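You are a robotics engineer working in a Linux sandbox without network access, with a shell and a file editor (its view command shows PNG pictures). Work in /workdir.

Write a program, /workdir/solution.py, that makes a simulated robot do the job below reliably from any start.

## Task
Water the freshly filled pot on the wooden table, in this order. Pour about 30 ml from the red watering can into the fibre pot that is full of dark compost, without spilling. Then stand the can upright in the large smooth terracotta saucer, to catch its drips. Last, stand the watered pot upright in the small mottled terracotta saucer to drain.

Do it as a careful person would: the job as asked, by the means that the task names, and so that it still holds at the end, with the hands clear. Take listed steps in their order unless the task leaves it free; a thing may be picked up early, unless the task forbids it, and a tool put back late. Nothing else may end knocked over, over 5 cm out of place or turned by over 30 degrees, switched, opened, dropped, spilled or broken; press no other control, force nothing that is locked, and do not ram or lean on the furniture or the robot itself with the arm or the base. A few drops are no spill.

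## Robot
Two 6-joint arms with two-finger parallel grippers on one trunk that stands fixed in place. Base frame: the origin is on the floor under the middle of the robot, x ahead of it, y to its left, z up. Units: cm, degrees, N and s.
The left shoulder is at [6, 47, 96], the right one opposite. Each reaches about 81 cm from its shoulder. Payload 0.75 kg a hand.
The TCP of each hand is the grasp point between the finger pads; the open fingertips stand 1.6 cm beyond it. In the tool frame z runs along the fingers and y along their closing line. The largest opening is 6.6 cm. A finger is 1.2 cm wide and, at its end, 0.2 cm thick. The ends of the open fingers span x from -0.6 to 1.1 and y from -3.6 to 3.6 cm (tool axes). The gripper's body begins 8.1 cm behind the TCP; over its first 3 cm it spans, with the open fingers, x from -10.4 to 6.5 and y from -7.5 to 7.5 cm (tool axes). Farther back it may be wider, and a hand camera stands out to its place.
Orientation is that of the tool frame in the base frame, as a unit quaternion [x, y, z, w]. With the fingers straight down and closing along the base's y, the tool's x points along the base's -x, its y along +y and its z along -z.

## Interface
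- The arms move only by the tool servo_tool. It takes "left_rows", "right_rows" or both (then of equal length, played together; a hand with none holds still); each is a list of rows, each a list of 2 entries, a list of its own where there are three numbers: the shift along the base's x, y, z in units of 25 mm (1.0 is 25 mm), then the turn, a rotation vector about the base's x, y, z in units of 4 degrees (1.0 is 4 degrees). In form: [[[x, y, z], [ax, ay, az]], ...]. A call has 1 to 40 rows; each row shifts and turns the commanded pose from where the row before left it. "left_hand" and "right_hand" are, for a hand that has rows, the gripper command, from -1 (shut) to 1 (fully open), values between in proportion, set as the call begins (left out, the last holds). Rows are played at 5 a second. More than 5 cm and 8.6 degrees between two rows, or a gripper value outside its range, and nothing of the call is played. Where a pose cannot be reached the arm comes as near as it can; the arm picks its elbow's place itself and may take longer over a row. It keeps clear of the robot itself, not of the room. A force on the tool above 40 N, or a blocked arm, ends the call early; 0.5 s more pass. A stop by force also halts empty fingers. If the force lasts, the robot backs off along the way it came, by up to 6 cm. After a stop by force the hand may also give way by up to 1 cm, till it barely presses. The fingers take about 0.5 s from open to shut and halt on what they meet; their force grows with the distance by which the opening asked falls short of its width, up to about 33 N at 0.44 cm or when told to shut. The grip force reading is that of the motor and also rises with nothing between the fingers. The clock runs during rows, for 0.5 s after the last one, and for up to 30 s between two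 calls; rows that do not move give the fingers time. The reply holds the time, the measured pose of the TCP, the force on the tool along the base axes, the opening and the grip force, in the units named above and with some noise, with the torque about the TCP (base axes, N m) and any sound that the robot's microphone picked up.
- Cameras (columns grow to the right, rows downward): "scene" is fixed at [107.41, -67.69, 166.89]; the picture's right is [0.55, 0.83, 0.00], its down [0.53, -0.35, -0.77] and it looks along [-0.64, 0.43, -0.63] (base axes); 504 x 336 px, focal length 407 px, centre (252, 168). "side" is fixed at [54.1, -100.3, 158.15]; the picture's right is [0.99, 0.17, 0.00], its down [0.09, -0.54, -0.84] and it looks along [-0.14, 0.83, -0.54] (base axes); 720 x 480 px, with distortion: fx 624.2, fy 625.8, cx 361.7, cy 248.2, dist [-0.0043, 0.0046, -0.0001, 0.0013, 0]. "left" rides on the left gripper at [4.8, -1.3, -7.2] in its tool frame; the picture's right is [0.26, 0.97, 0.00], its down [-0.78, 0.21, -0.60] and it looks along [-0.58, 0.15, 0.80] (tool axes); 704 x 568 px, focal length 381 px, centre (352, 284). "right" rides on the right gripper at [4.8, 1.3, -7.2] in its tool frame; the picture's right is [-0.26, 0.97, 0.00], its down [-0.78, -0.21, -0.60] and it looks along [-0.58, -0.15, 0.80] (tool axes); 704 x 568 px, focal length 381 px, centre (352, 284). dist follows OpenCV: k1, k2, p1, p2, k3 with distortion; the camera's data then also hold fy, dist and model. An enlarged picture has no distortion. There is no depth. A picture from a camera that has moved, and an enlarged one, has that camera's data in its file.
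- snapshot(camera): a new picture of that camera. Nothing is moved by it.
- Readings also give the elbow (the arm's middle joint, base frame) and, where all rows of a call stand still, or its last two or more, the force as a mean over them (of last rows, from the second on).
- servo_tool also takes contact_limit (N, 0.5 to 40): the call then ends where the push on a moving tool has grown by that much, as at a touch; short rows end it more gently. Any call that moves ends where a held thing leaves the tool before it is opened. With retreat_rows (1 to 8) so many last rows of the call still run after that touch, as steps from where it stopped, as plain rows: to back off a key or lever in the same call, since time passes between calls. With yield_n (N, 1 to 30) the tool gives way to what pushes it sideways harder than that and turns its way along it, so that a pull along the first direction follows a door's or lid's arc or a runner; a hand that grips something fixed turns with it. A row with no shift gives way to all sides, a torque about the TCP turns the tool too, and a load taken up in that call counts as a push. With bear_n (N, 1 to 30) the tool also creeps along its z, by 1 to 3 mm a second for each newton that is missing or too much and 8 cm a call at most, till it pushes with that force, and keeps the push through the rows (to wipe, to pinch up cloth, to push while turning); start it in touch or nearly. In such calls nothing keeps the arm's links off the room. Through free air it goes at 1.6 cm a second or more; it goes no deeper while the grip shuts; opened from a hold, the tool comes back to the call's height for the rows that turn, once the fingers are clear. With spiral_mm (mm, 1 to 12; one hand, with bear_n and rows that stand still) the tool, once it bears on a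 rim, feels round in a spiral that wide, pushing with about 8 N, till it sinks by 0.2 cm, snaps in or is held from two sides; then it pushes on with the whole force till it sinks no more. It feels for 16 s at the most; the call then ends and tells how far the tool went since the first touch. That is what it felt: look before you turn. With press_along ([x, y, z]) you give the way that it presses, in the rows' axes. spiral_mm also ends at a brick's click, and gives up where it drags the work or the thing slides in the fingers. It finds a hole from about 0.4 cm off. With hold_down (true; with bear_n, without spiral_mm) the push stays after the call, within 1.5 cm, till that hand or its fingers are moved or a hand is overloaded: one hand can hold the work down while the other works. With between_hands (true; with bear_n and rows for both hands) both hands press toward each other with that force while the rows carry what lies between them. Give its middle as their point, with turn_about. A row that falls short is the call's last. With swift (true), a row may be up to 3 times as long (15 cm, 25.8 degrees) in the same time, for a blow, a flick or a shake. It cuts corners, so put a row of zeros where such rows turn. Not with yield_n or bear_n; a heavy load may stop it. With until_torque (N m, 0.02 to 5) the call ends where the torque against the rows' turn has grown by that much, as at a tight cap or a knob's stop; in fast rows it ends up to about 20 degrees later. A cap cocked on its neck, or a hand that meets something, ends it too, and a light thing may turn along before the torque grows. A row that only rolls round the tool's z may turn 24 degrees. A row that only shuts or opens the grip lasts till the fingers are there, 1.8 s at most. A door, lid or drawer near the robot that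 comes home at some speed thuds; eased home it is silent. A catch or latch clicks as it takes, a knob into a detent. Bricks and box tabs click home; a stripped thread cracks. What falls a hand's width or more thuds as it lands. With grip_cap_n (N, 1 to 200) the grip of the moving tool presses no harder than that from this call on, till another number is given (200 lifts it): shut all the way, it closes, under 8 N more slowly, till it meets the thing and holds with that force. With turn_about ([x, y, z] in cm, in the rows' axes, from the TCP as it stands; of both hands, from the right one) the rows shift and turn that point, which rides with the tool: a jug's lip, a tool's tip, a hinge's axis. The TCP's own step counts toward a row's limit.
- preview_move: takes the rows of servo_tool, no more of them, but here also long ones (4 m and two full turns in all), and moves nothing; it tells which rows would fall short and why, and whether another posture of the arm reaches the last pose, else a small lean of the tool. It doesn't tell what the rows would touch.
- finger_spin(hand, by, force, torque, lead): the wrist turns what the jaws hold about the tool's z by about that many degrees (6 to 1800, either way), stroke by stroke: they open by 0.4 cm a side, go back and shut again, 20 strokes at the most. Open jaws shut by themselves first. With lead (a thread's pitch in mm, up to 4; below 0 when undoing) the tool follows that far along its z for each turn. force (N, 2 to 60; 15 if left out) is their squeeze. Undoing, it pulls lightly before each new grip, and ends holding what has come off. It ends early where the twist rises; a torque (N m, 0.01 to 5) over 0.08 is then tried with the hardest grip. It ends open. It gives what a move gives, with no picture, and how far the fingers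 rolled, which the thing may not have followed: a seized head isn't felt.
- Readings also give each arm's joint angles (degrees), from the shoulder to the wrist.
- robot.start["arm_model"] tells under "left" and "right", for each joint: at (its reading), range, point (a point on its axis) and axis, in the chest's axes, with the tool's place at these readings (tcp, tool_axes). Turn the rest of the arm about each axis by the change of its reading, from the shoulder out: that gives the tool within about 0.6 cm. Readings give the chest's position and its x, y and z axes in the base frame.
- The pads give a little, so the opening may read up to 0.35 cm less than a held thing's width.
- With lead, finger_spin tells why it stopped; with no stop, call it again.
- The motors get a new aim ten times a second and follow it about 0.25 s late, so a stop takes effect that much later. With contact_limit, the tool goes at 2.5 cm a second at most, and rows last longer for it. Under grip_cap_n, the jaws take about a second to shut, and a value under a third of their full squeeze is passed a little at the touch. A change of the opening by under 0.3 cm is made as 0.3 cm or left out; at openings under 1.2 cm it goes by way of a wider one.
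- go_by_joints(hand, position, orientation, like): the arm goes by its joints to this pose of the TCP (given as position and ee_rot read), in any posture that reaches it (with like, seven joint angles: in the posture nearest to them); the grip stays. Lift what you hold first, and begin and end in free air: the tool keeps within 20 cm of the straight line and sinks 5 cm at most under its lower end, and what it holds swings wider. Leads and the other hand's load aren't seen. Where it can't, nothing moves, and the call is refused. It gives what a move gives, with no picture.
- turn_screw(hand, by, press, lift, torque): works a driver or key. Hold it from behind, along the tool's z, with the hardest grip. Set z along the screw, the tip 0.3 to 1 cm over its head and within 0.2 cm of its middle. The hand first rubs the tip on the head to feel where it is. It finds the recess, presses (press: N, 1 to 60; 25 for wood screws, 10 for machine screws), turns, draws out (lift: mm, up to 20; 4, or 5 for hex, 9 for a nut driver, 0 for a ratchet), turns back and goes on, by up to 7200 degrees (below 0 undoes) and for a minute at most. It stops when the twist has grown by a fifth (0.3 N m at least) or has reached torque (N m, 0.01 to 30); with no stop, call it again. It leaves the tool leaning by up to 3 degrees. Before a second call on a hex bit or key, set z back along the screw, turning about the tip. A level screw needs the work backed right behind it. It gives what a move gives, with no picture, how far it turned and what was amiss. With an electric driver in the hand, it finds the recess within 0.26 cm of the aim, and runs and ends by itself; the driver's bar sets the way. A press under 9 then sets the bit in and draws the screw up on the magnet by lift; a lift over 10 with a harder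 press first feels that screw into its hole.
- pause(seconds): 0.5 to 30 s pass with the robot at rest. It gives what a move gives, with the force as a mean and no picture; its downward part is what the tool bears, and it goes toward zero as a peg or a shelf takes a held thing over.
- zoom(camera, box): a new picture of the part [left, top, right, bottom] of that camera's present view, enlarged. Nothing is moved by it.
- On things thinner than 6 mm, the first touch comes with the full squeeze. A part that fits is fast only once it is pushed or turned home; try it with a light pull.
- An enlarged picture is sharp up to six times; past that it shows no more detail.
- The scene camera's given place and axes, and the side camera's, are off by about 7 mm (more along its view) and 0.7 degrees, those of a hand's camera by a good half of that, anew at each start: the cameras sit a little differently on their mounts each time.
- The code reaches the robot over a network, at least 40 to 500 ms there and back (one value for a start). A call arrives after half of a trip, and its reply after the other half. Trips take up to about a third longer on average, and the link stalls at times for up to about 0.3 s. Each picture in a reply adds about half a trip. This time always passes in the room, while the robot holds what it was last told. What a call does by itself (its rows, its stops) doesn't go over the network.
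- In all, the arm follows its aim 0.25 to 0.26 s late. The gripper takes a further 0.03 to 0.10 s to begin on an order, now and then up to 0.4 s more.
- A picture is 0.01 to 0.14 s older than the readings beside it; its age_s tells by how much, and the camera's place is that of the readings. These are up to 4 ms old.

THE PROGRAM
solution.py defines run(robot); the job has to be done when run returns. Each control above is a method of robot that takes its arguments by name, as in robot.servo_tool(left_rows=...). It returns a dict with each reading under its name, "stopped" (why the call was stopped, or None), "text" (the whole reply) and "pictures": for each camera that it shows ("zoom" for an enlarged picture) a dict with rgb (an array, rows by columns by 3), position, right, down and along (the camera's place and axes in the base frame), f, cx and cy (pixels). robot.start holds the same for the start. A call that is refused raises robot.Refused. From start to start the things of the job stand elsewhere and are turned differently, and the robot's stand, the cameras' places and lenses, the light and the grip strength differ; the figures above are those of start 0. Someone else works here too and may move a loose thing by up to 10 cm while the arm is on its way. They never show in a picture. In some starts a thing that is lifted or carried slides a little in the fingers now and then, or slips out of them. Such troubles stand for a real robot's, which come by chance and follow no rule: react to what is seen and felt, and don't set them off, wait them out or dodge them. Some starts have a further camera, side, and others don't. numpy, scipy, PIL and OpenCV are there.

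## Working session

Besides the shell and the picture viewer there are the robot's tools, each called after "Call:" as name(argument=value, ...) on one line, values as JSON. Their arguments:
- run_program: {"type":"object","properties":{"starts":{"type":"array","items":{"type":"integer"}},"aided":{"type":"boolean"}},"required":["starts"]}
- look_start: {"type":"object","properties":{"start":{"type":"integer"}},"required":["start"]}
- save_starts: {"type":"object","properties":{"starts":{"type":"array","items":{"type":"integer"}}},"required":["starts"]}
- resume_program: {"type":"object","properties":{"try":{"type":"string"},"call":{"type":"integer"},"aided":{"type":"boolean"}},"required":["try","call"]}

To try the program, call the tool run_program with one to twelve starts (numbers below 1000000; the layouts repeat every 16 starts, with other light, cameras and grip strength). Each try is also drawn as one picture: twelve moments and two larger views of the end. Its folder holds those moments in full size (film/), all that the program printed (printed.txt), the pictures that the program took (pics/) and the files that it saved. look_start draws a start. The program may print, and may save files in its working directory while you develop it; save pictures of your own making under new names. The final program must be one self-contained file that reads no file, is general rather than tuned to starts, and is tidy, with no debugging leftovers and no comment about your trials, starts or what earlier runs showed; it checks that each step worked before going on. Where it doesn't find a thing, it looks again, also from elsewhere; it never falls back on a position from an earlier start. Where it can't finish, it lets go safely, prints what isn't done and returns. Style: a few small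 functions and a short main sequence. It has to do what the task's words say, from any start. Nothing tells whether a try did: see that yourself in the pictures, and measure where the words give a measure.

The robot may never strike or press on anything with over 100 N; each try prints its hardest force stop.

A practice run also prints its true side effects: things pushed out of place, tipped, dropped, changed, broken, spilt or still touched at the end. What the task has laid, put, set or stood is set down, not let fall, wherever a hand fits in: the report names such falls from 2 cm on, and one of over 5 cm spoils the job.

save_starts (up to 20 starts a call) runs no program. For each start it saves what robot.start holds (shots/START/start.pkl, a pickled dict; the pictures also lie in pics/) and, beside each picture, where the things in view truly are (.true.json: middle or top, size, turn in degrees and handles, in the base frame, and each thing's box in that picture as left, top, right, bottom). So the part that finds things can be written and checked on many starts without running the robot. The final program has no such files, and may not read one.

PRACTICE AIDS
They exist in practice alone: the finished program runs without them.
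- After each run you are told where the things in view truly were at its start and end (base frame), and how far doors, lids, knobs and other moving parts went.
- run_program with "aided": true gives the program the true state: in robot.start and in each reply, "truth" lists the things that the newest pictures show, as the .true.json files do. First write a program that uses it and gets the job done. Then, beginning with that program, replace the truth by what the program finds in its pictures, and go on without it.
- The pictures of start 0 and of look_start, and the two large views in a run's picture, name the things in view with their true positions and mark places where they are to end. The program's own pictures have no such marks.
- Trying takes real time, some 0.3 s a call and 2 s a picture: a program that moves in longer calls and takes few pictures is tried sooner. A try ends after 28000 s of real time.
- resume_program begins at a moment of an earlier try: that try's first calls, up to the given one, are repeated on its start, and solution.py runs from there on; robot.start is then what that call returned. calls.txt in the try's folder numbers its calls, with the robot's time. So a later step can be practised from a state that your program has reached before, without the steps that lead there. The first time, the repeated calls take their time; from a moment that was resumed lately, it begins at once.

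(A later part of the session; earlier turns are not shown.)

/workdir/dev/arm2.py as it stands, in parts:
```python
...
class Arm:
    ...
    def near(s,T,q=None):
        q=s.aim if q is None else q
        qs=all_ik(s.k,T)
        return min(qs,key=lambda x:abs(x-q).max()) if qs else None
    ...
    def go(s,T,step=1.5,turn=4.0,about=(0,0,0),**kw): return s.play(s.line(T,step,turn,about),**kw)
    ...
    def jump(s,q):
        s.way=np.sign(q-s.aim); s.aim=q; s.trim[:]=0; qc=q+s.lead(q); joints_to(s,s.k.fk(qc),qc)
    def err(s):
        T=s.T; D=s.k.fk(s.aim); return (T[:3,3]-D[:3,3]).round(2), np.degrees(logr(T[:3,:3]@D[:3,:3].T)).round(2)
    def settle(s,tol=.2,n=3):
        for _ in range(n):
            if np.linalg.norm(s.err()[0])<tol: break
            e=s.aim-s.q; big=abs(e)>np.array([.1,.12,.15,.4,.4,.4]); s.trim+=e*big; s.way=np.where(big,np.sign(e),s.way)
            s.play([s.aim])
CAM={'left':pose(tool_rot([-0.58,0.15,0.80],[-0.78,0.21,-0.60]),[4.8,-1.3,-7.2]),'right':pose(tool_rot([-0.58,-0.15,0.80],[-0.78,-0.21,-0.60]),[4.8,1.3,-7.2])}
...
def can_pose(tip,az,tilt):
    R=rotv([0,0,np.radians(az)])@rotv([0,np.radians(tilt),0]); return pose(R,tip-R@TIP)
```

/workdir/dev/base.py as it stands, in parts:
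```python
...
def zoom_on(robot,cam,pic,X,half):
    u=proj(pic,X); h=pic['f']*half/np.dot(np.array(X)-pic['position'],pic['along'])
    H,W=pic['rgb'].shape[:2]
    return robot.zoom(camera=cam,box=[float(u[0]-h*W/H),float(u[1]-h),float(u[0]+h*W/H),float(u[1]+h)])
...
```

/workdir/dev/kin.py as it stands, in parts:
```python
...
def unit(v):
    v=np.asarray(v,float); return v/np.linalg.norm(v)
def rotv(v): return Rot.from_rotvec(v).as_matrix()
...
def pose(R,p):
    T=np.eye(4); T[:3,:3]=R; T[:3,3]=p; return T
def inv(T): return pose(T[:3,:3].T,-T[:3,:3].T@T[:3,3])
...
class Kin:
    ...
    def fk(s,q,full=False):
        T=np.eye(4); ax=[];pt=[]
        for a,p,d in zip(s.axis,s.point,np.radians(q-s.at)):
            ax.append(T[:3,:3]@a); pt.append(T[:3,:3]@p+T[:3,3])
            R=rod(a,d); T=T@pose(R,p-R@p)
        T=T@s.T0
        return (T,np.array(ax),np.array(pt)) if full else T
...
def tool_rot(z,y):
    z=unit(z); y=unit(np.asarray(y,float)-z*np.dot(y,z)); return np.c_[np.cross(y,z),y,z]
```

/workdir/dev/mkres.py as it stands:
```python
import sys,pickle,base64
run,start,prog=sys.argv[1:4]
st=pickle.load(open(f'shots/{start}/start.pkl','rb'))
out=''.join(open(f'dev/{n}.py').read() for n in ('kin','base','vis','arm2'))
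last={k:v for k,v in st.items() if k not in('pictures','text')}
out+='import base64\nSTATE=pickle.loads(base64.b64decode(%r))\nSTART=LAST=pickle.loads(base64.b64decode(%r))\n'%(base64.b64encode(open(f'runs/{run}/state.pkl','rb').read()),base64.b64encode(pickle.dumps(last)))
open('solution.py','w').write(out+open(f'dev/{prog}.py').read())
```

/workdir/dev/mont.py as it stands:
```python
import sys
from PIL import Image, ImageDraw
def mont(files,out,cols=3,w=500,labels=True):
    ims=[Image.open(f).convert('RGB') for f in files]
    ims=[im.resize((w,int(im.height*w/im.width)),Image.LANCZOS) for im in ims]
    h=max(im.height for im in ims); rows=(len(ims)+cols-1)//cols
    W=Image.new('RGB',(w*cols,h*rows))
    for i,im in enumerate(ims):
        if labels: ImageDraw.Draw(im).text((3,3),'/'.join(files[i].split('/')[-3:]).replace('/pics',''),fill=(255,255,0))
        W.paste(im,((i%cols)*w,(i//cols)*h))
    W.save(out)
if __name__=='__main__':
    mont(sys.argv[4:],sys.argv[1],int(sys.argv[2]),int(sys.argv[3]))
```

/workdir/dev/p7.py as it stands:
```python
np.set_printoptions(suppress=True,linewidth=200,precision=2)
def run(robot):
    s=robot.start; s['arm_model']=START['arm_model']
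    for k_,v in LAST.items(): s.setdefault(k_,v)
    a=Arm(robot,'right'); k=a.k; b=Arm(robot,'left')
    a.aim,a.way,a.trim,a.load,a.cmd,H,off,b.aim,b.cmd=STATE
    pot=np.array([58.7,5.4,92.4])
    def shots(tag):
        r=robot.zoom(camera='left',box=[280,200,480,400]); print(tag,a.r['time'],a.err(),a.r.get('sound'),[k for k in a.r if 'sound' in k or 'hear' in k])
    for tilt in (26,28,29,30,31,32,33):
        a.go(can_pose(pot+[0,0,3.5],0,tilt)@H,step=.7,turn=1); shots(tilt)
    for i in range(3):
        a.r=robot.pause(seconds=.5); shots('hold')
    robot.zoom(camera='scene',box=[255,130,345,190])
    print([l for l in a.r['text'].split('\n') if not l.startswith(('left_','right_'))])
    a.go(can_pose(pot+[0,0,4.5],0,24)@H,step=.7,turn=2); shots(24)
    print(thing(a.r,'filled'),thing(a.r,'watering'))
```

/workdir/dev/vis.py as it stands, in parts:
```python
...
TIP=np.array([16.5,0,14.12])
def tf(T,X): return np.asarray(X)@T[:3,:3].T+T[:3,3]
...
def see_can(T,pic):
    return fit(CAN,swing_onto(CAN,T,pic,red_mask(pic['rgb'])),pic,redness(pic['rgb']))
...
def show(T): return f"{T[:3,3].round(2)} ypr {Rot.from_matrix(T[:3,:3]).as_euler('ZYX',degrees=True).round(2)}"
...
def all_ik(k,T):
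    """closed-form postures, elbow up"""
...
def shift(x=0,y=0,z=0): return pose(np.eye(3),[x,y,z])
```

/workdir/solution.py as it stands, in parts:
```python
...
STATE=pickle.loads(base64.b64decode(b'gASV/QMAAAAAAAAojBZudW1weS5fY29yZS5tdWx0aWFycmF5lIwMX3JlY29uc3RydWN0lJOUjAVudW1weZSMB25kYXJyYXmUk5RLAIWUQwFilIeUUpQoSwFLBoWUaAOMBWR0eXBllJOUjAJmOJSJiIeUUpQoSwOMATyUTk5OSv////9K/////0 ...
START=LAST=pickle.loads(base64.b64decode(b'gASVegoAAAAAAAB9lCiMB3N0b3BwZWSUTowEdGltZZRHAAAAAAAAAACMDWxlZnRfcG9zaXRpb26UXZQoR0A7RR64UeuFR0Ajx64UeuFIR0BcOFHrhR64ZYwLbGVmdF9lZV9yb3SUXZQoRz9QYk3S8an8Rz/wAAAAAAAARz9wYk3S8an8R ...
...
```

View /workdir/my/a.png

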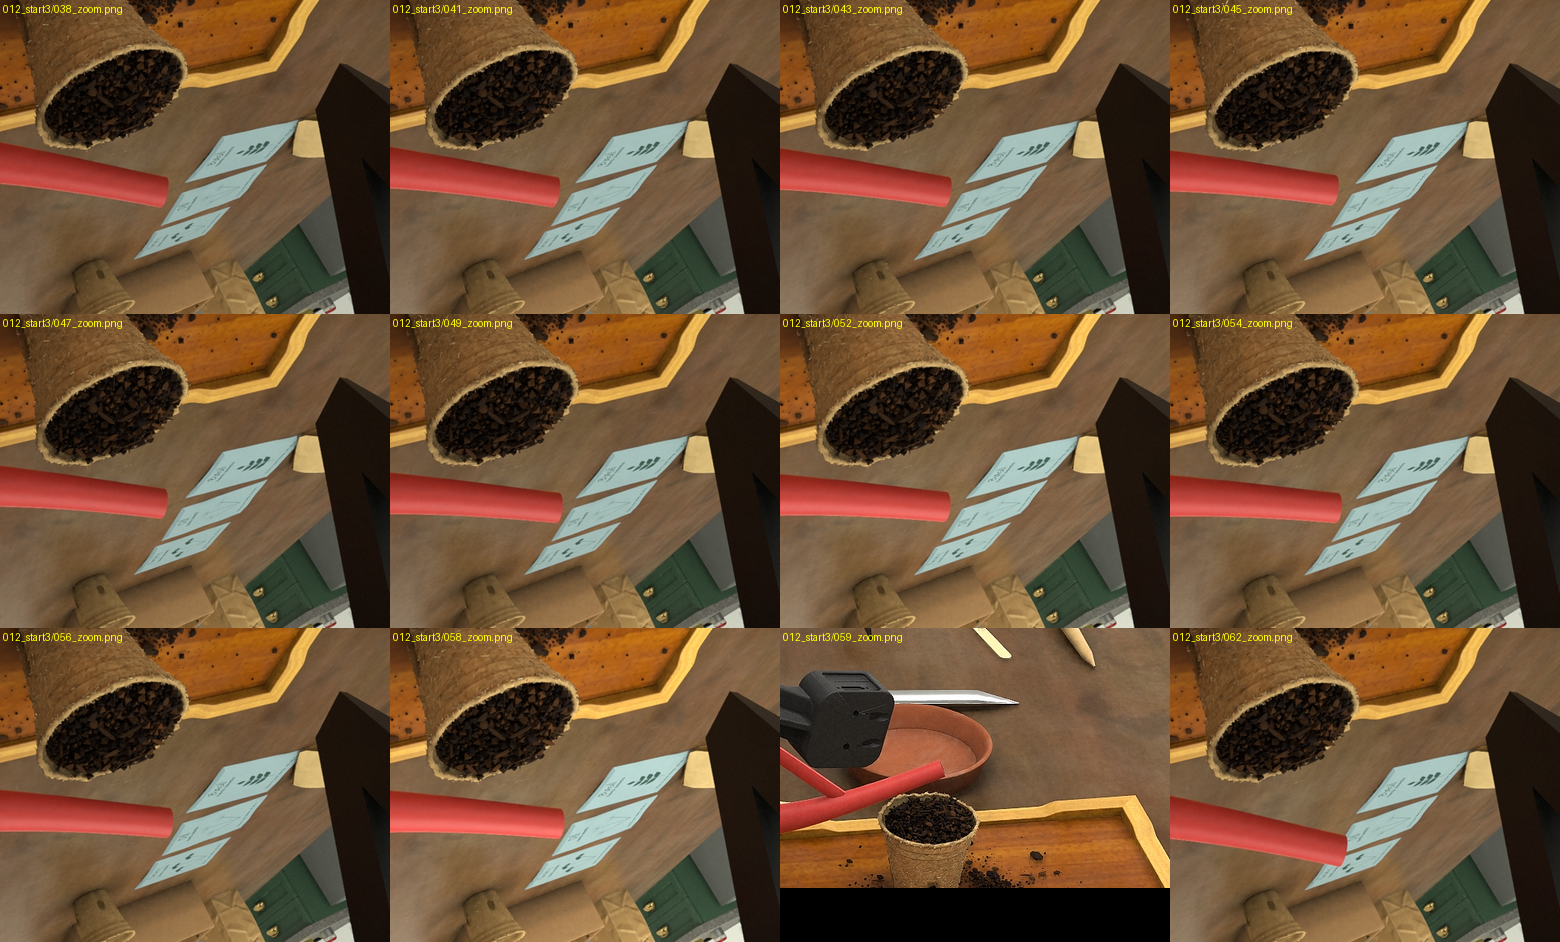

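```bash
cd /workdir; sed -i 's/for tilt in (26,28,29,30,31,32,33):/for tilt in (33,34,35,36,37,38,39):/' dev/p7.py; python3 dev/mkres.py 011_start3 3 p7
```

```text
(no output)
```

Call:
resume_program(try="011_start3", call=29, aided=true)

```text
start 3: the program crashed; ended at 47 s after 13 calls; force stops 0; side effects: spilled 14 ml or g; can is still touched; something was spilt; picture: runs/013_start3/film.png
truly, at the start (base frame, cm): small watering can middle [62.0, -25.3, 93.3], turned 90.0 degrees; filled fibre pot middle [58.7, 5.4, 89.5], turned 136.0 degrees; plant saucer middle [46.9, -25.2, 86.4], turned 77.0 degrees; plant saucer middle [61.5, 24.6, 86.0], turned 8.0 degrees; plant mister trigger middle [47.3, -89.5, 103.0], turned to -0.0 degrees (shut 0.0, open 20.0); wooden plant label middle [47.9, 19.6, 85.7], turned 165.0 degrees; wooden plant label middle [48.0, 19.6, 85.5], turned 165.0 degrees; wooden plant label middle [47.9, 19.6, 85.3], turned 165.0 degrees; wooden plant label middle [47.9, 19.6, 85.1], turned 166.0 degrees; plant mister middle [50.0, -88.0, 96.2], turned 30.0 degrees; wooden pot tamper middle [47.0, 35.0, 88.3], turned 90.0 degrees; bamboo tray middle [61.6, 5.4, 86.1], turned 92.0 degrees
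truly, at the end (base frame, cm): small watering can middle [46.0, 5.4, 98.8], turned 178.0 degrees; filled fibre pot middle [58.7, 5.4, 89.5], turned 136.0 degrees; plant saucer middle [46.9, -25.2, 86.4], turned 77.0 degrees; plant saucer middle [61.5, 24.6, 86.0], turned 8.0 degrees; wooden plant label middle [47.9, 19.6, 85.7], turned 165.0 degrees; bamboo tray middle [61.6, 5.4, 86.1], turned 92.0 degrees; wooden pot tamper middle [47.0, 35.0, 88.3], turned 90.0 degrees; steel seed scoop middle [65.5, 33.5, 85.4], turned -5.0 degrees; empty fibre pot middle [47.5, 45.0, 87.9], turned 150.0 degrees; plant label marked coriander middle [71.0, 45.0, 85.1], turned 102.0 degrees; lid middle [61.5, 52.5, 90.6], turned 90.0 degrees; jar of coriander seed middle [61.5, 52.5, 87.9], turned 90.0 degrees; wooden dibber middle [77.9, 44.6, 85.7], turned 25.0 degrees; kitchen roll middle [51.0, 61.0, 96.5], turned 90.0 degrees
truly, parts that move: plant mister trigger turns from 0 (shut) to 20 (open) degrees: -0 at the start, -0 to -0 on the way, -0 at the end
33 40.4 (array([ 0.08,  0.1 , -0.04]), array([-0.02, -0.52,  0.12])) None []
34 41.5 (array([0.03, 0.07, 0.03]), array([-0.18, -0.54,  0.31])) None []
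35 42.6 (array([-0.04,  0.04, -0.17]), array([-0.24, -0.48,  0.08])) None []
36 43.7 (array([ 0.06, -0.  , -0.11]), array([-0.02, -0.58,  0.13])) None []
37 44.8 (array([-0.03,  0.04, -0.03]), array([-0.12, -0.67,  0.23])) None []
38 45.9 (array([-0.21,  0.06, -0.06]), array([ 0.11, -0.61,  0.27])) None []
Traceback (most recent call last):
  File "solution.py", line 258, in run
    a.go(can_pose(pot+[0,0,3.5],0,tilt)@H,step=.7,turn=1); shots(tilt)
    ~~~~^^^^^^^^^^^^^^^^^^^^^^^^^^^^^^^^^^^^^^^^^^^^^^^^^
  File "solution.py", line 224, in go
    def go(s,T,step=1.5,turn=4.0,about=(0,0,0),**kw): return s.play(s.line(T,step,turn,about),**kw)
                                                             ~~~~~~^^^^^^^^^^^^^^^^^^^^^^^^^^^^^^^^
  File "solution.py", line 216, in play
    if why: raise RuntimeError(str(why))
            ^^^^^^^^^^^^^^^^^^^^^^^^^^^^
RuntimeError: ['row 1 (row 1: joint 6 at its end (1 is at the shoulder); short by 0.4 cm and 1.0 degrees)']
```

```bash
cd /workdir; P=runs/013_start3/pics; python3 dev/mont.py my/a.png 4 390 $P/*zoom.png
```

```text
(no output)
```

View /workdir/my/a.png

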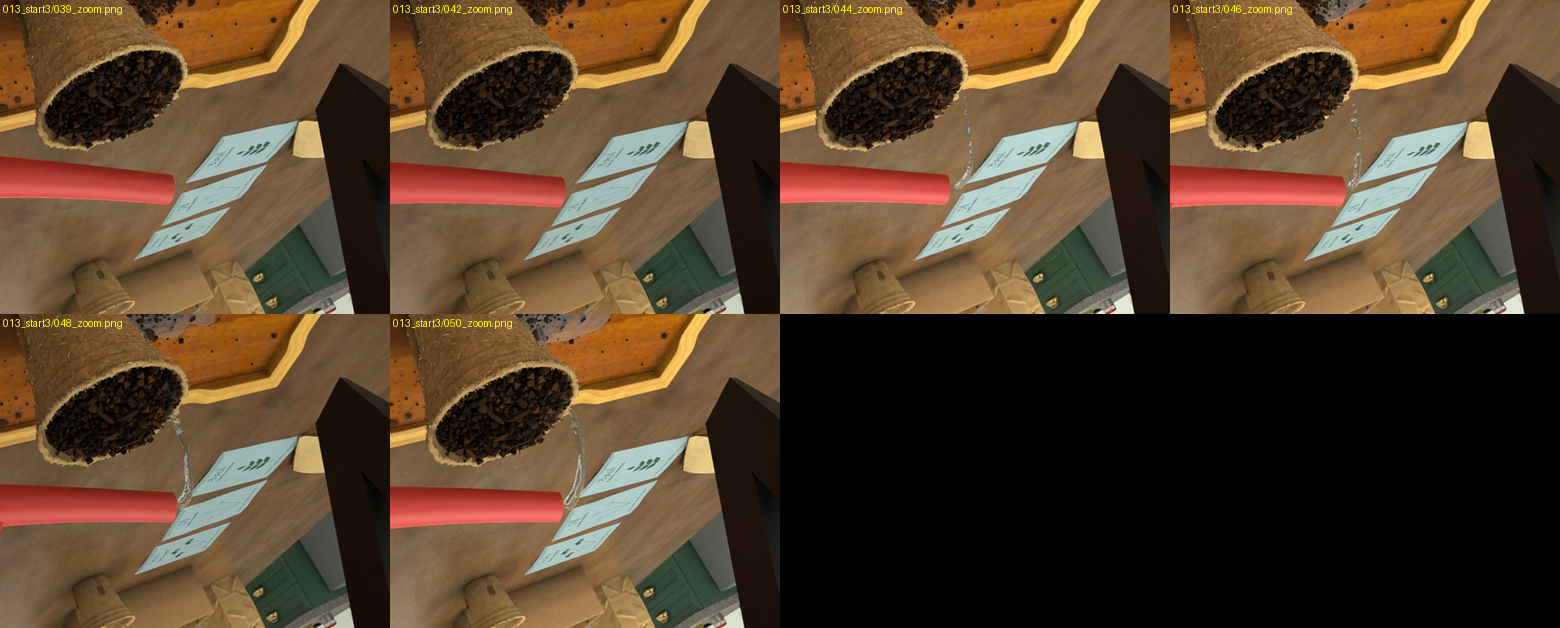

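```bash
cd /workdir; P=runs/013_start3/pics; python3 -c "
from PIL import Image
W=Image.new('RGB',(1600,840))
for i,n in enumerate(['044','046','048','050']):
    W.paste(Image.open('$P/'+n+'_zoom.png').crop((220,0,420,420)).resize((400,840),Image.LANCZOS),(400*i,0))
W.save('my/a.png')"; cat runs/013_start3/calls.txt | tail -14
```

```text
29 37.8 s servo_tool
30 40.4 s servo_tool
31 40.5 s zoom
32 41.5 s servo_tool
33 41.6 s zoom
34 42.6 s servo_tool
35 42.7 s zoom
36 43.7 s servo_tool
37 43.8 s zoom
38 44.8 s servo_tool
39 44.9 s zoom
40 45.9 s servo_tool
41 45.9 s zoom
42 46.8 s servo_tool
```

View /workdir/my/a.png

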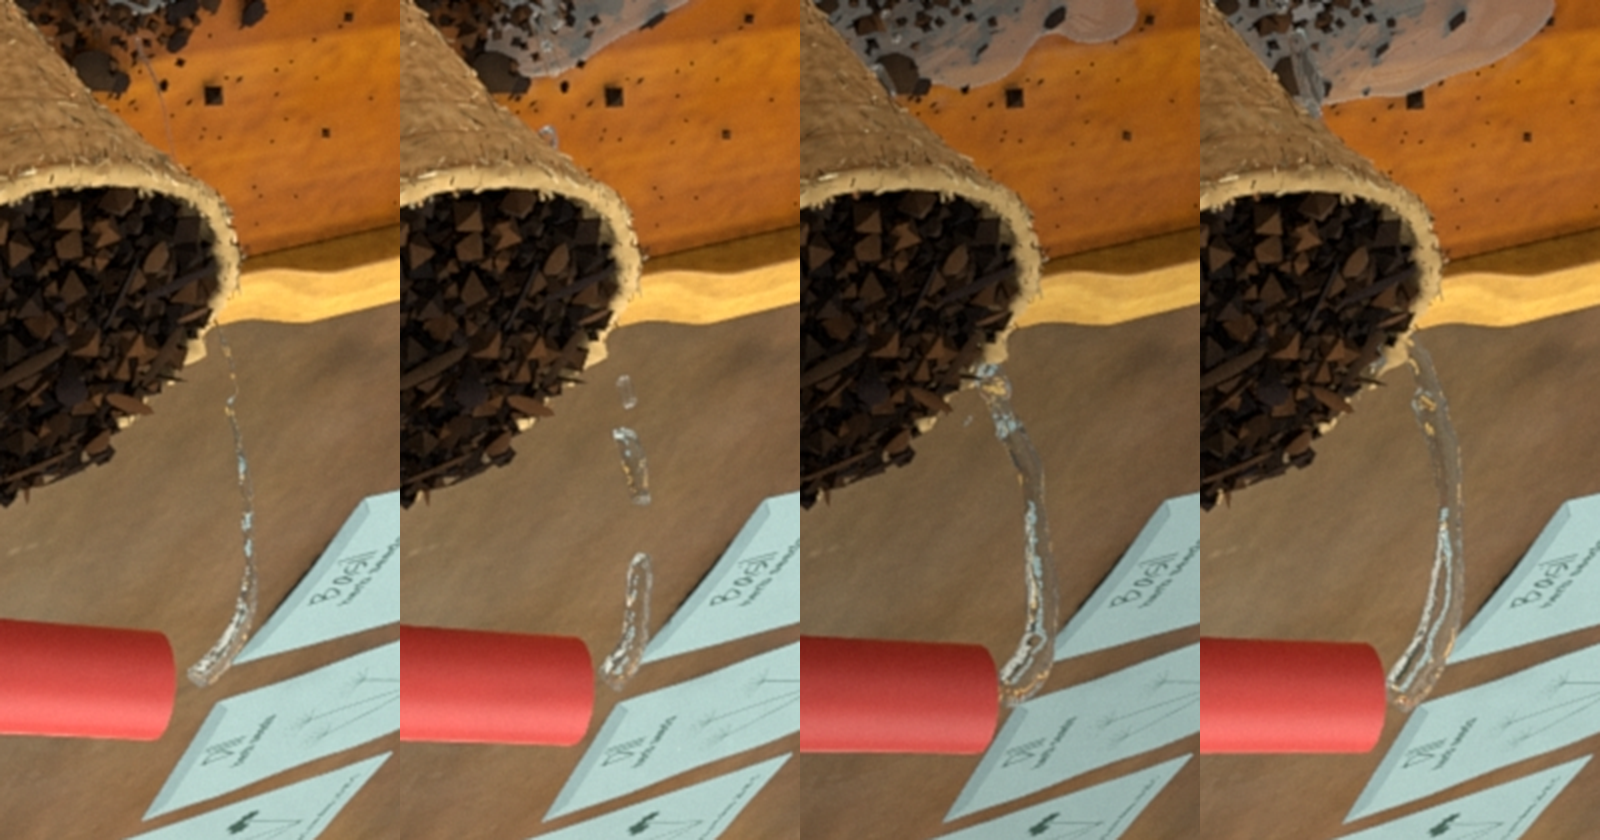

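```bash
cd /workdir; cat >> dev/arm2.py <<'E'
HAND=np.array([[0,0,0,1.5],[0,0,-3,3],[0,0,-6,3.5],[0,5.5,-9.6,2.6],[0,-5.5,-9.6,2.6],[0,0,-10,3.5],[4.3,0,-9.3,2.7],[-4.5,0,-10.5,2.5],[-8,0,-10.3,3.0],[0,0,-14.5,3.8],[0,0,-19.5,4]])
OPEN=np.array([[0,3.4,0,1.6],[0,-3.4,0,1.6],[0,4.3,-4.5,2.2],[0,-4.3,-4.5,2.2]])
CANBALLS=np.array([[-2.3,0,3.5,4.6],[2.3,0,3.5,4.6],[0,0,8,4.6],[-6.5,0,7,2.5],[-6,0,12,2.3],[-2,0,14.5,2.3],[2,0,13.5,2.3],[8.5,0,6,2.6],[11.5,0,8.5,1.8],[14,0,11,1.6],[16,0,13.5,1.3]])
def balls(T,B): return np.c_[tf(T,B[:,:3]),B[:,3]]
def arm_balls(k,q,opened=True):
    T,_,pt=k.fk(q,True); f=np.linspace(0,1,6)[:-1,None]
    return np.vstack([balls(T,np.vstack([HAND,OPEN]) if opened else HAND),np.c_[pt[2]+(pt[4]-pt[2])*f,np.full(5,3.5)]])
def gap(A,B): return (np.linalg.norm(A[:,None,:3]-B[None,:,:3],axis=2)-A[:,None,3]-B[None,:,3]).min()
def sight(eye,pts,B):
    d=pts-eye; L=np.linalg.norm(d,axis=1)[:,None]; d=d/L; c=B[:,:3]-eye; t=np.clip(d@c.T,0,L)
    return (np.linalg.norm(d[:,None]*t[...,None]-c,axis=2)-B[:,3]).min(1)
def free_map(hand):
    m=np.ones((568,704),np.uint8); m[[0,-1]]=0; m[:,[0,-1]]=0
    cv2.fillPoly(m,[np.array([(0,190),(226,170),(230,205),(40,568),(0,568)]),np.array([(468,232),(453,265),(508,568),(704,568),(704,375)])],0)
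    return cv2.distanceTransform(m if hand=='left' else m[:,::-1].copy(),cv2.DIST_L2,3)
def plan_view(arm,eyes,pts,others,blockers=None,seed=0):
    rng=np.random.default_rng(seed); free=free_map(arm.hand); best=None
    for eye,cost0 in eyes:
        if blockers is not None: cost0=cost0+np.clip(1-sight(eye,pts,blockers),0,2).mean()*6
        d=pts-eye; d=unit((d/np.linalg.norm(d,axis=1)[:,None]).mean(0))
        for _ in range(12):
            R=tool_rot(d,rng.normal(size=3))@rotv([rng.uniform(-.35,.15),rng.normal(0,.08),0]); T=pose(R,eye)@inv(CAM[arm.hand])
            c=(pts-eye)@R; u=np.clip(381*c[:,:2]/c[:,2:]+[352,284],0,[703,567]).astype(int)
            cost=cost0+np.clip(1-free[u[:,1],u[:,0]]/45,0,1).mean()*8
            if best and cost>best[0]: continue
            for q in all_ik(arm.k,T):
                if q[2]<28 or abs(q[4])<15 or min((q-arm.k.range[:,0]).min(),(arm.k.range[:,1]-q).min())<6: continue
                B=arm_balls(arm.k,q); g=gap(B,others)
                if g<2.5 or (B[:,2]-B[:,3]).min()<96: continue
                c2=cost+abs(q-arm.aim).max()/200+max(0,5-g)*.3+(q[4]*arm.aim[4]<0)*.3
                if best is None or c2<best[0]: best=(c2,q,eye,u,g)
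    return best
def level_eyes(C,n=500,seed=0):
    rng=np.random.default_rng(seed)
    for _ in range(n):
        lat,fwd,d=rng.choice([-1,1])*rng.uniform(24,42),rng.uniform(-20,15),rng.uniform(18,34)
        v=unit([np.tan(np.radians(fwd)),np.tan(np.radians(lat)),1])
        yield tf(C,v*d+[0,0,11.1]),((abs(lat)-32)/8)**2+((fwd+0)/15)**2+(d-18)/16
E
sed -i 's/^YIELD=.*/YIELD=np.array([0,.45,.2,1.,1.,1.])/' dev/arm2.py
cat > dev/p8.py <<'E'
np.set_printoptions(suppress=True,linewidth=200,precision=2)
def run(robot):
    s=robot.start; s['arm_model']=START['arm_model']
    for k_,v in LAST.items(): s.setdefault(k_,v)
    a=Arm(robot,'right'); k=a.k; b=Arm(robot,'left')
    a.aim,a.way,a.trim,a.load,a.cmd,H,off,b.aim,b.cmd=STATE
    pot=np.array([58.7,5.4,92.4]); az=-15; tip=pot+[1.5,-2.5,3.5]
    C=can_pose(tip,az,33); qa=a.near(C@H); print(qa)
    t=np.linspace(0,2*np.pi,8,endpoint=False)
    pts=np.vstack([tf(C,np.c_[3.7*np.cos(t),2.6*np.sin(t),11.1+0*t]),tf(C,[TIP,[9,0,5.6],[0,4,1],[0,-4,1]]),pot+np.c_[3*np.cos(t),3*np.sin(t),0*t][::2]])
    R=arm_balls(k,qa,False)
    v=plan_view(b,level_eyes(C),pts,np.vstack([R,balls(C,CANBALLS)]),R); print(v[:3],v[4],tf(inv(C),v[2]))
    b.go(shift(0,6,8)@b.k.fk(b.aim))
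    a.go(can_pose(tip+[0,0,1],az,28)@H,step=.7,turn=2); a.settle()
    b.jump(v[1]); a.r=b.r
    p=robot.snapshot(camera='left')['pictures']['left']
    E,sc,n=see_can(a.T@inv(H),p); print(show(E),sc,n)
    pickle.dump((a.aim,a.way,a.trim,a.load,a.cmd,H,(E,{k:v for k,v in p.items() if k!='rgb'}),b.aim,b.cmd),open('state.pkl','wb'))
    def shots(tag):
        zoom_on(robot,'left',p,tf(E,[1,0,10]),7); print(tag,a.r['time'],a.err())
    shots(28)
    for tilt in (33,38):
        a.go(can_pose(tip,az,tilt)@H,step=.7,turn=2); shots(tilt)
    for i in range(5):
        a.r=robot.pause(seconds=1); shots('hold')
    robot.snapshot(camera='left')
    a.go(can_pose(tip+[0,0,1],az,28)@H,step=.7,turn=3); shots(28)
    a.r=robot.pause(seconds=2); shots('hold')
E
python3 dev/mkres.py 011_start3 3 p8
```

```text
(no output)
```

Call:
resume_program(try="011_start3", call=29, aided=true)

```text
start 3: the program ran to its end; ended at 62 s after 25 calls; force stops 0; side effects: spilled 45 ml or g; can is still touched; something was spilt; picture: runs/014_start3/film.png
truly, at the start (base frame, cm): small watering can middle [62.0, -25.3, 93.3], turned 90.0 degrees; filled fibre pot middle [58.7, 5.4, 89.5], turned 136.0 degrees; plant saucer middle [46.9, -25.2, 86.4], turned 77.0 degrees; plant saucer middle [61.5, 24.6, 86.0], turned 8.0 degrees; plant mister trigger middle [47.3, -89.5, 103.0], turned to -0.0 degrees (shut 0.0, open 20.0); wooden plant label middle [47.9, 19.6, 85.7], turned 165.0 degrees; wooden plant label middle [48.0, 19.6, 85.5], turned 165.0 degrees; wooden plant label middle [47.9, 19.6, 85.3], turned 165.0 degrees; wooden plant label middle [47.9, 19.6, 85.1], turned 166.0 degrees; plant mister middle [50.0, -88.0, 96.2], turned 30.0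 degrees; wooden pot tamper middle [47.0, 35.0, 88.3], turned 90.0 degrees; bamboo tray middle [61.6, 5.4, 86.1], turned 92.0 degrees
truly, at the end (base frame, cm): small watering can middle [46.7, 5.9, 97.9], turned 166.0 degrees; filled fibre pot middle [58.7, 5.4, 89.5], turned 136.0 degrees; plant saucer middle [46.9, -25.2, 86.4], turned 77.0 degrees; plant saucer middle [61.5, 24.6, 86.0], turned 8.0 degrees; wooden plant label middle [47.9, 19.6, 85.7], turned 165.0 degrees; bamboo tray middle [61.6, 5.4, 86.1], turned 92.0 degrees; wooden pot tamper middle [47.0, 35.0, 88.3], turned 90.0 degrees; steel seed scoop middle [65.5, 33.5, 85.4], turned -5.0 degrees; empty fibre pot middle [47.5, 45.0, 87.9], turned 150.0 degrees; plant label marked coriander middle [71.0, 45.0, 85.1], turned 102.0 degrees; lid middle [61.5, 52.5, 90.6], turned 90.0 degrees
truly, parts that move: plant mister trigger turns from 0 (shut) to 20 (open) degrees: -0 at the start, -0 to -0 on the way, -0 at the end
[ 46.99  28.64  81.76 -49.61 -29.26 149.44]
(np.float64(0.9675163969213662), array([  37.41,   34.96,   34.95,   -3.49,   86.28, -137.4 ]), array([ 54.87,  15.88, 117.09])) 4.790479575910267 [-2.17 11.15 27.26]
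[40.07  9.32 91.86] ypr [-15.27  26.13   3.9 ] 0.898989898989899 198
28 45.7 (array([-0.09, -0.04,  0.09]), array([ 0.22, -0.22, -0.09]))
33 47.3 (array([-0.1 , -0.05, -0.  ]), array([-0.22, -0.25,  0.24]))
38 48.8 (array([-0.13, -0.02, -0.02]), array([-0.1 , -0.27,  0.24]))
hold 50.5 (array([-0.09, -0.02,  0.02]), array([-0.13, -0.34,  0.16]))
hold 52.2 (array([-0.07,  0.  ,  0.08]), array([-0.12, -0.26,  0.08]))
hold 53.9 (array([-0.04,  0.01,  0.1 ]), array([ 0.03, -0.29,  0.06]))
hold 55.5 (array([-0.02,  0.01,  0.11]), array([ 0.03, -0.29,  0.06]))
hold 57.2 (array([ 0.03, -0.01,  0.12]), array([ 0.03, -0.29,  0.06]))
28 59.1 (array([-0.25, -0.02,  0.26]), array([0.32, 0.08, 0.42]))
hold 61.7 (array([-0.3 , -0.03,  0.28]), array([0.32, 0.08, 0.42]))
```

```bash
cd /workdir; P=runs/014_start3/pics; python3 dev/mont.py my/a.png 4 390 $(ls $P/*.png | grep -v 000_); tail -32 runs/014_start3/calls.txt | tr '\n' ';'
```

```text
23 31.9 s servo_tool;24 31.9 s zoom;25 34.4 s servo_tool;26 35.3 s servo_tool;27 36.3 s servo_tool;28 36.4 s zoom;29 37.8 s servo_tool;30 40.6 s servo_tool;31 43.0 s servo_tool;32 44.0 s servo_tool;33 45.7 s go_by_joints;34 45.7 s snapshot;35 45.9 s zoom;36 47.3 s servo_tool;37 47.4 s zoom;38 48.8 s servo_tool;39 48.9 s zoom;40 50.5 s pause;41 50.5 s zoom;42 52.2 s pause;43 52.2 s zoom;44 53.9 s pause;45 53.9 s zoom;46 55.5 s pause;47 55.6 s zoom;48 57.2 s pause;49 57.3 s zoom;50 57.4 s snapshot;51 59.1 s servo_tool;52 59.1 s zoom;53 61.7 s pause;54 61.8 s zoom;
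```

View /workdir/my/a.png

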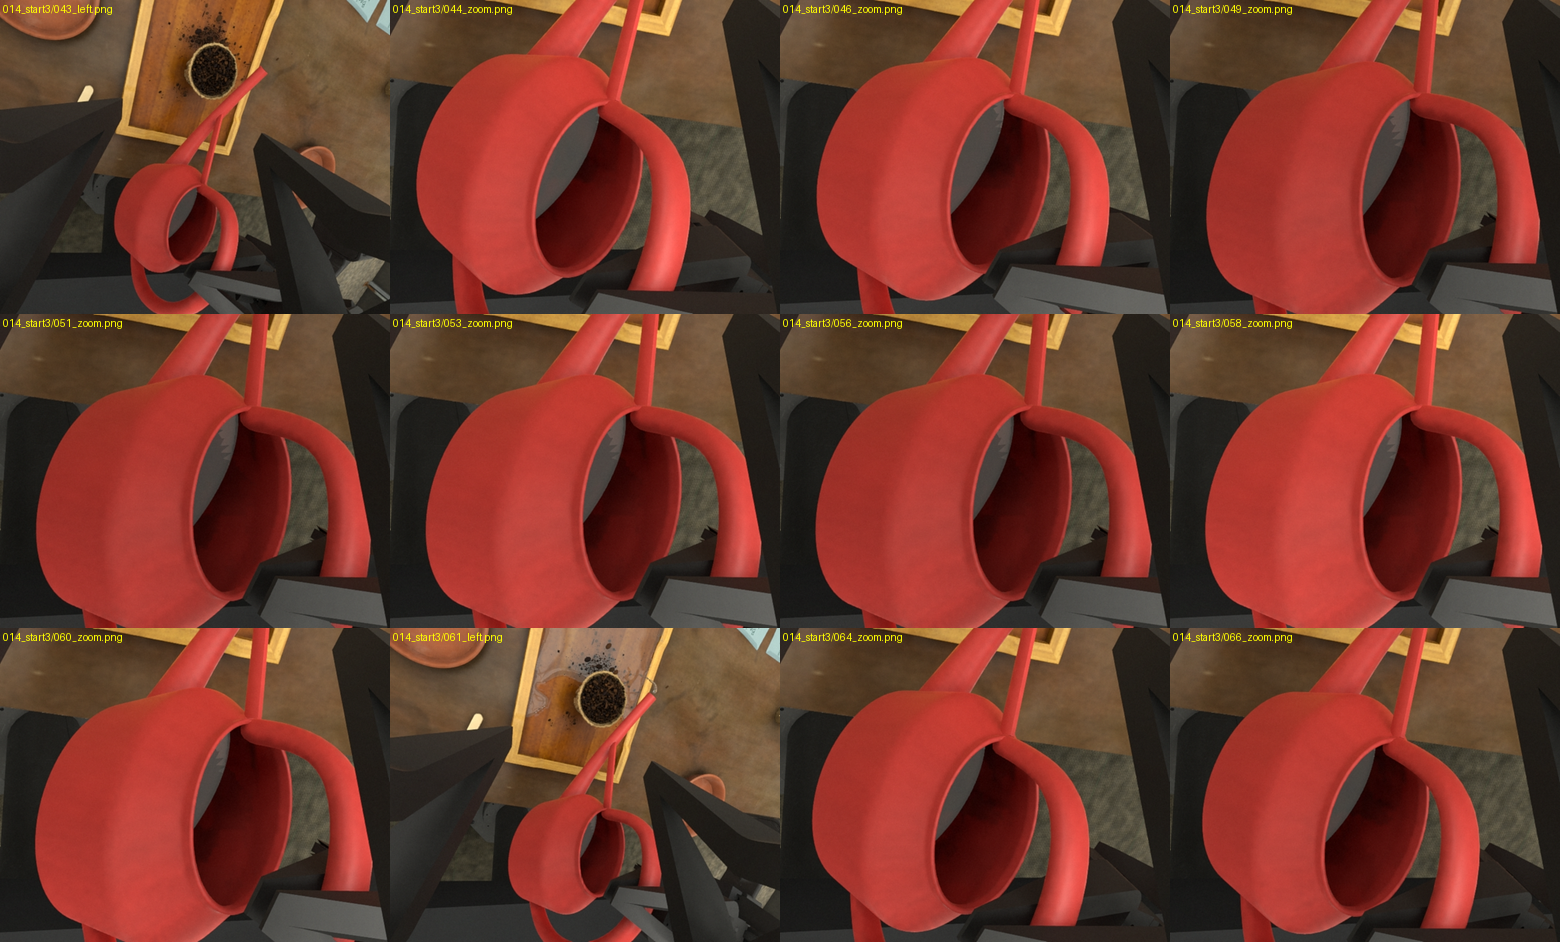

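```bash
cd /workdir; ls; ls dev runs; wc -l dev/*.py; cat dev/kin.py dev/base.py
```

```text
dev
my
pics
runs
shots
solution.py
start0
tab.py
dev:
arm2.py
base.py
fitshape.py
kin.py
mkres.py
mont.py
p1.py
p2.py
p3.py
p4.py
p5.py
p6.py
p7.py
p8.py
shape.pkl
shape.py
t1.py
t2.py
t3.py
t4.py
t5.py
util.py
vis.py

runs:
002_start0
003_start0
003_start1
003_start11
003_start12
003_start15
003_start2
003_start3
003_start9
004_start3
005_start3
006_start3
007_start0
007_start21
007_start38
008_start3
009_start3
010_start3
011_start3
012_start3
013_start3
014_start3
   97 dev/arm2.py
   31 dev/base.py
   55 dev/fitshape.py
   40 dev/kin.py
    7 dev/mkres.py
   13 dev/mont.py
    8 dev/p1.py
   28 dev/p2.py
   27 dev/p3.py
   23 dev/p4.py
   39 dev/p5.py
    8 dev/p6.py
   17 dev/p7.py
   28 dev/p8.py
   71 dev/shape.py
    6 dev/t1.py
   15 dev/t2.py
   14 dev/t3.py
   11 dev/t4.py
   18 dev/t5.py
   13 dev/util.py
  114 dev/vis.py
  683 total
import numpy as np, pickle, time
from scipy.spatial.transform import Rotation as Rot

def unit(v):
    v=np.asarray(v,float); return v/np.linalg.norm(v)
def rotv(v): return Rot.from_rotvec(v).as_matrix()
def logr(R): return Rot.from_matrix(R).as_rotvec()
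def pose(R,p):
    T=np.eye(4); T[:3,:3]=R; T[:3,3]=p; return T
def inv(T): return pose(T[:3,:3].T,-T[:3,:3].T@T[:3,3])
def rod(a,ang):
    K=np.array([[0,-a[2],a[1]],[a[2],0,-a[0]],[-a[1],a[0],0]])
    return np.eye(3)+np.sin(ang)*K+(1-np.cos(ang))*K@K
REAL=[0,1,3,4,5,6]
class Kin:
    def __init__(s,start,hand):
        m=start['arm_model'][hand]
        s.at=np.array(m['at'])[REAL]; s.axis=np.array([unit(m['axis'][i]) for i in REAL])
        s.point=np.array(m['point'])[REAL]+start['chest position']; s.range=np.array(m['range'])[REAL]
        u,_,vt=np.linalg.svd(np.array(m['tool_axes']).T)
        s.T0=pose(u@vt,np.array(m['tcp'])+start['chest position'])
    def fk(s,q,full=False):
        T=np.eye(4); ax=[];pt=[]
        for a,p,d in zip(s.axis,s.point,np.radians(q-s.at)):
            ax.append(T[:3,:3]@a); pt.append(T[:3,:3]@p+T[:3,3])
            R=rod(a,d); T=T@pose(R,p-R@p)
        T=T@s.T0
        return (T,np.array(ax),np.array(pt)) if full else T
    def ik(s,T,q,it=60):
        q=np.array(q,float)
        for _ in range(it):
            F,ax,pt=s.fk(q,True)
            e=np.r_[T[:3,3]-F[:3,3],20*logr(T[:3,:3]@F[:3,:3].T)]
            if np.linalg.norm(e)<0.02: break
            J=np.vstack([np.cross(ax,F[:3,3]-pt).T,20*ax.T])
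            d=np.degrees(J.T@np.linalg.solve(J@J.T+0.5*np.eye(6),e))
            q=np.clip(q+d*min(1,20/np.abs(d).max()),s.range[:,0],s.range[:,1])
        return q,np.linalg.norm(e)
def tool_rot(z,y):
    z=unit(z); y=unit(np.asarray(y,float)-z*np.dot(y,z)); return np.c_[np.cross(y,z),y,z]

def measured(r,hand):
    return pose(Rot.from_quat(r[hand+'_ee_rot']).as_matrix(),r[hand+'_position'])
def rows_between(A,B,step=2.5,turn=6.0):
    dp=B[:3,3]-A[:3,3]; dr=np.degrees(logr(B[:3,:3]@A[:3,:3].T))
    n=max(1,int(np.ceil(max(np.linalg.norm(dp)/step,np.linalg.norm(dr)/turn))))
    return [[list(dp/n/2.5),list(dr/n/4)]]*n
class Arm:
    def __init__(s,robot,hand):
        s.robot=robot;s.hand=hand;s.r=robot.start;s.cmd=measured(s.r,hand)
    def go(s,T,step=2.5,turn=6.0,still=0,grip=None,**kw):
        rows=rows_between(s.cmd,T,step,turn)+[[[0,0,0],[0,0,0]]]*still
        if grip is not None: kw[s.hand+'_hand']=grip
        for i in range(0,len(rows),40):
            s.r=s.robot.servo_tool(**{s.hand+'_rows':rows[i:i+40]},**kw)
            if s.r['stopped']: print('STOP',s.r['stopped']); s.cmd=s.T; return s.r
        s.cmd=T.copy(); return s.r
    @property
    def T(s): return measured(s.r,s.hand)
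    def err(s):
        T=s.T; return (T[:3,3]-s.cmd[:3,3]).round(2), np.degrees(logr(T[:3,:3]@s.cmd[:3,:3].T)).round(2)
def proj(p,X):
    d=np.asarray(X,float)-p['position']; z=d@p['along']
    return np.stack([p['cx']+p['f']*(d@p['right'])/z,p['cy']+p['f']*(d@p['down'])/z],-1)
def zoom_on(robot,cam,pic,X,half):
    u=proj(pic,X); h=pic['f']*half/np.dot(np.array(X)-pic['position'],pic['along'])
    H,W=pic['rgb'].shape[:2]
    return robot.zoom(camera=cam,box=[float(u[0]-h*W/H),float(u[1]-h),float(u[0]+h*W/H),float(u[1]+h)])
def thing(r,name,size=None):
    for t in r['truth']:
        if name in t['name'] and (size is None or abs(t['size'][0]-size)<1): return t
```

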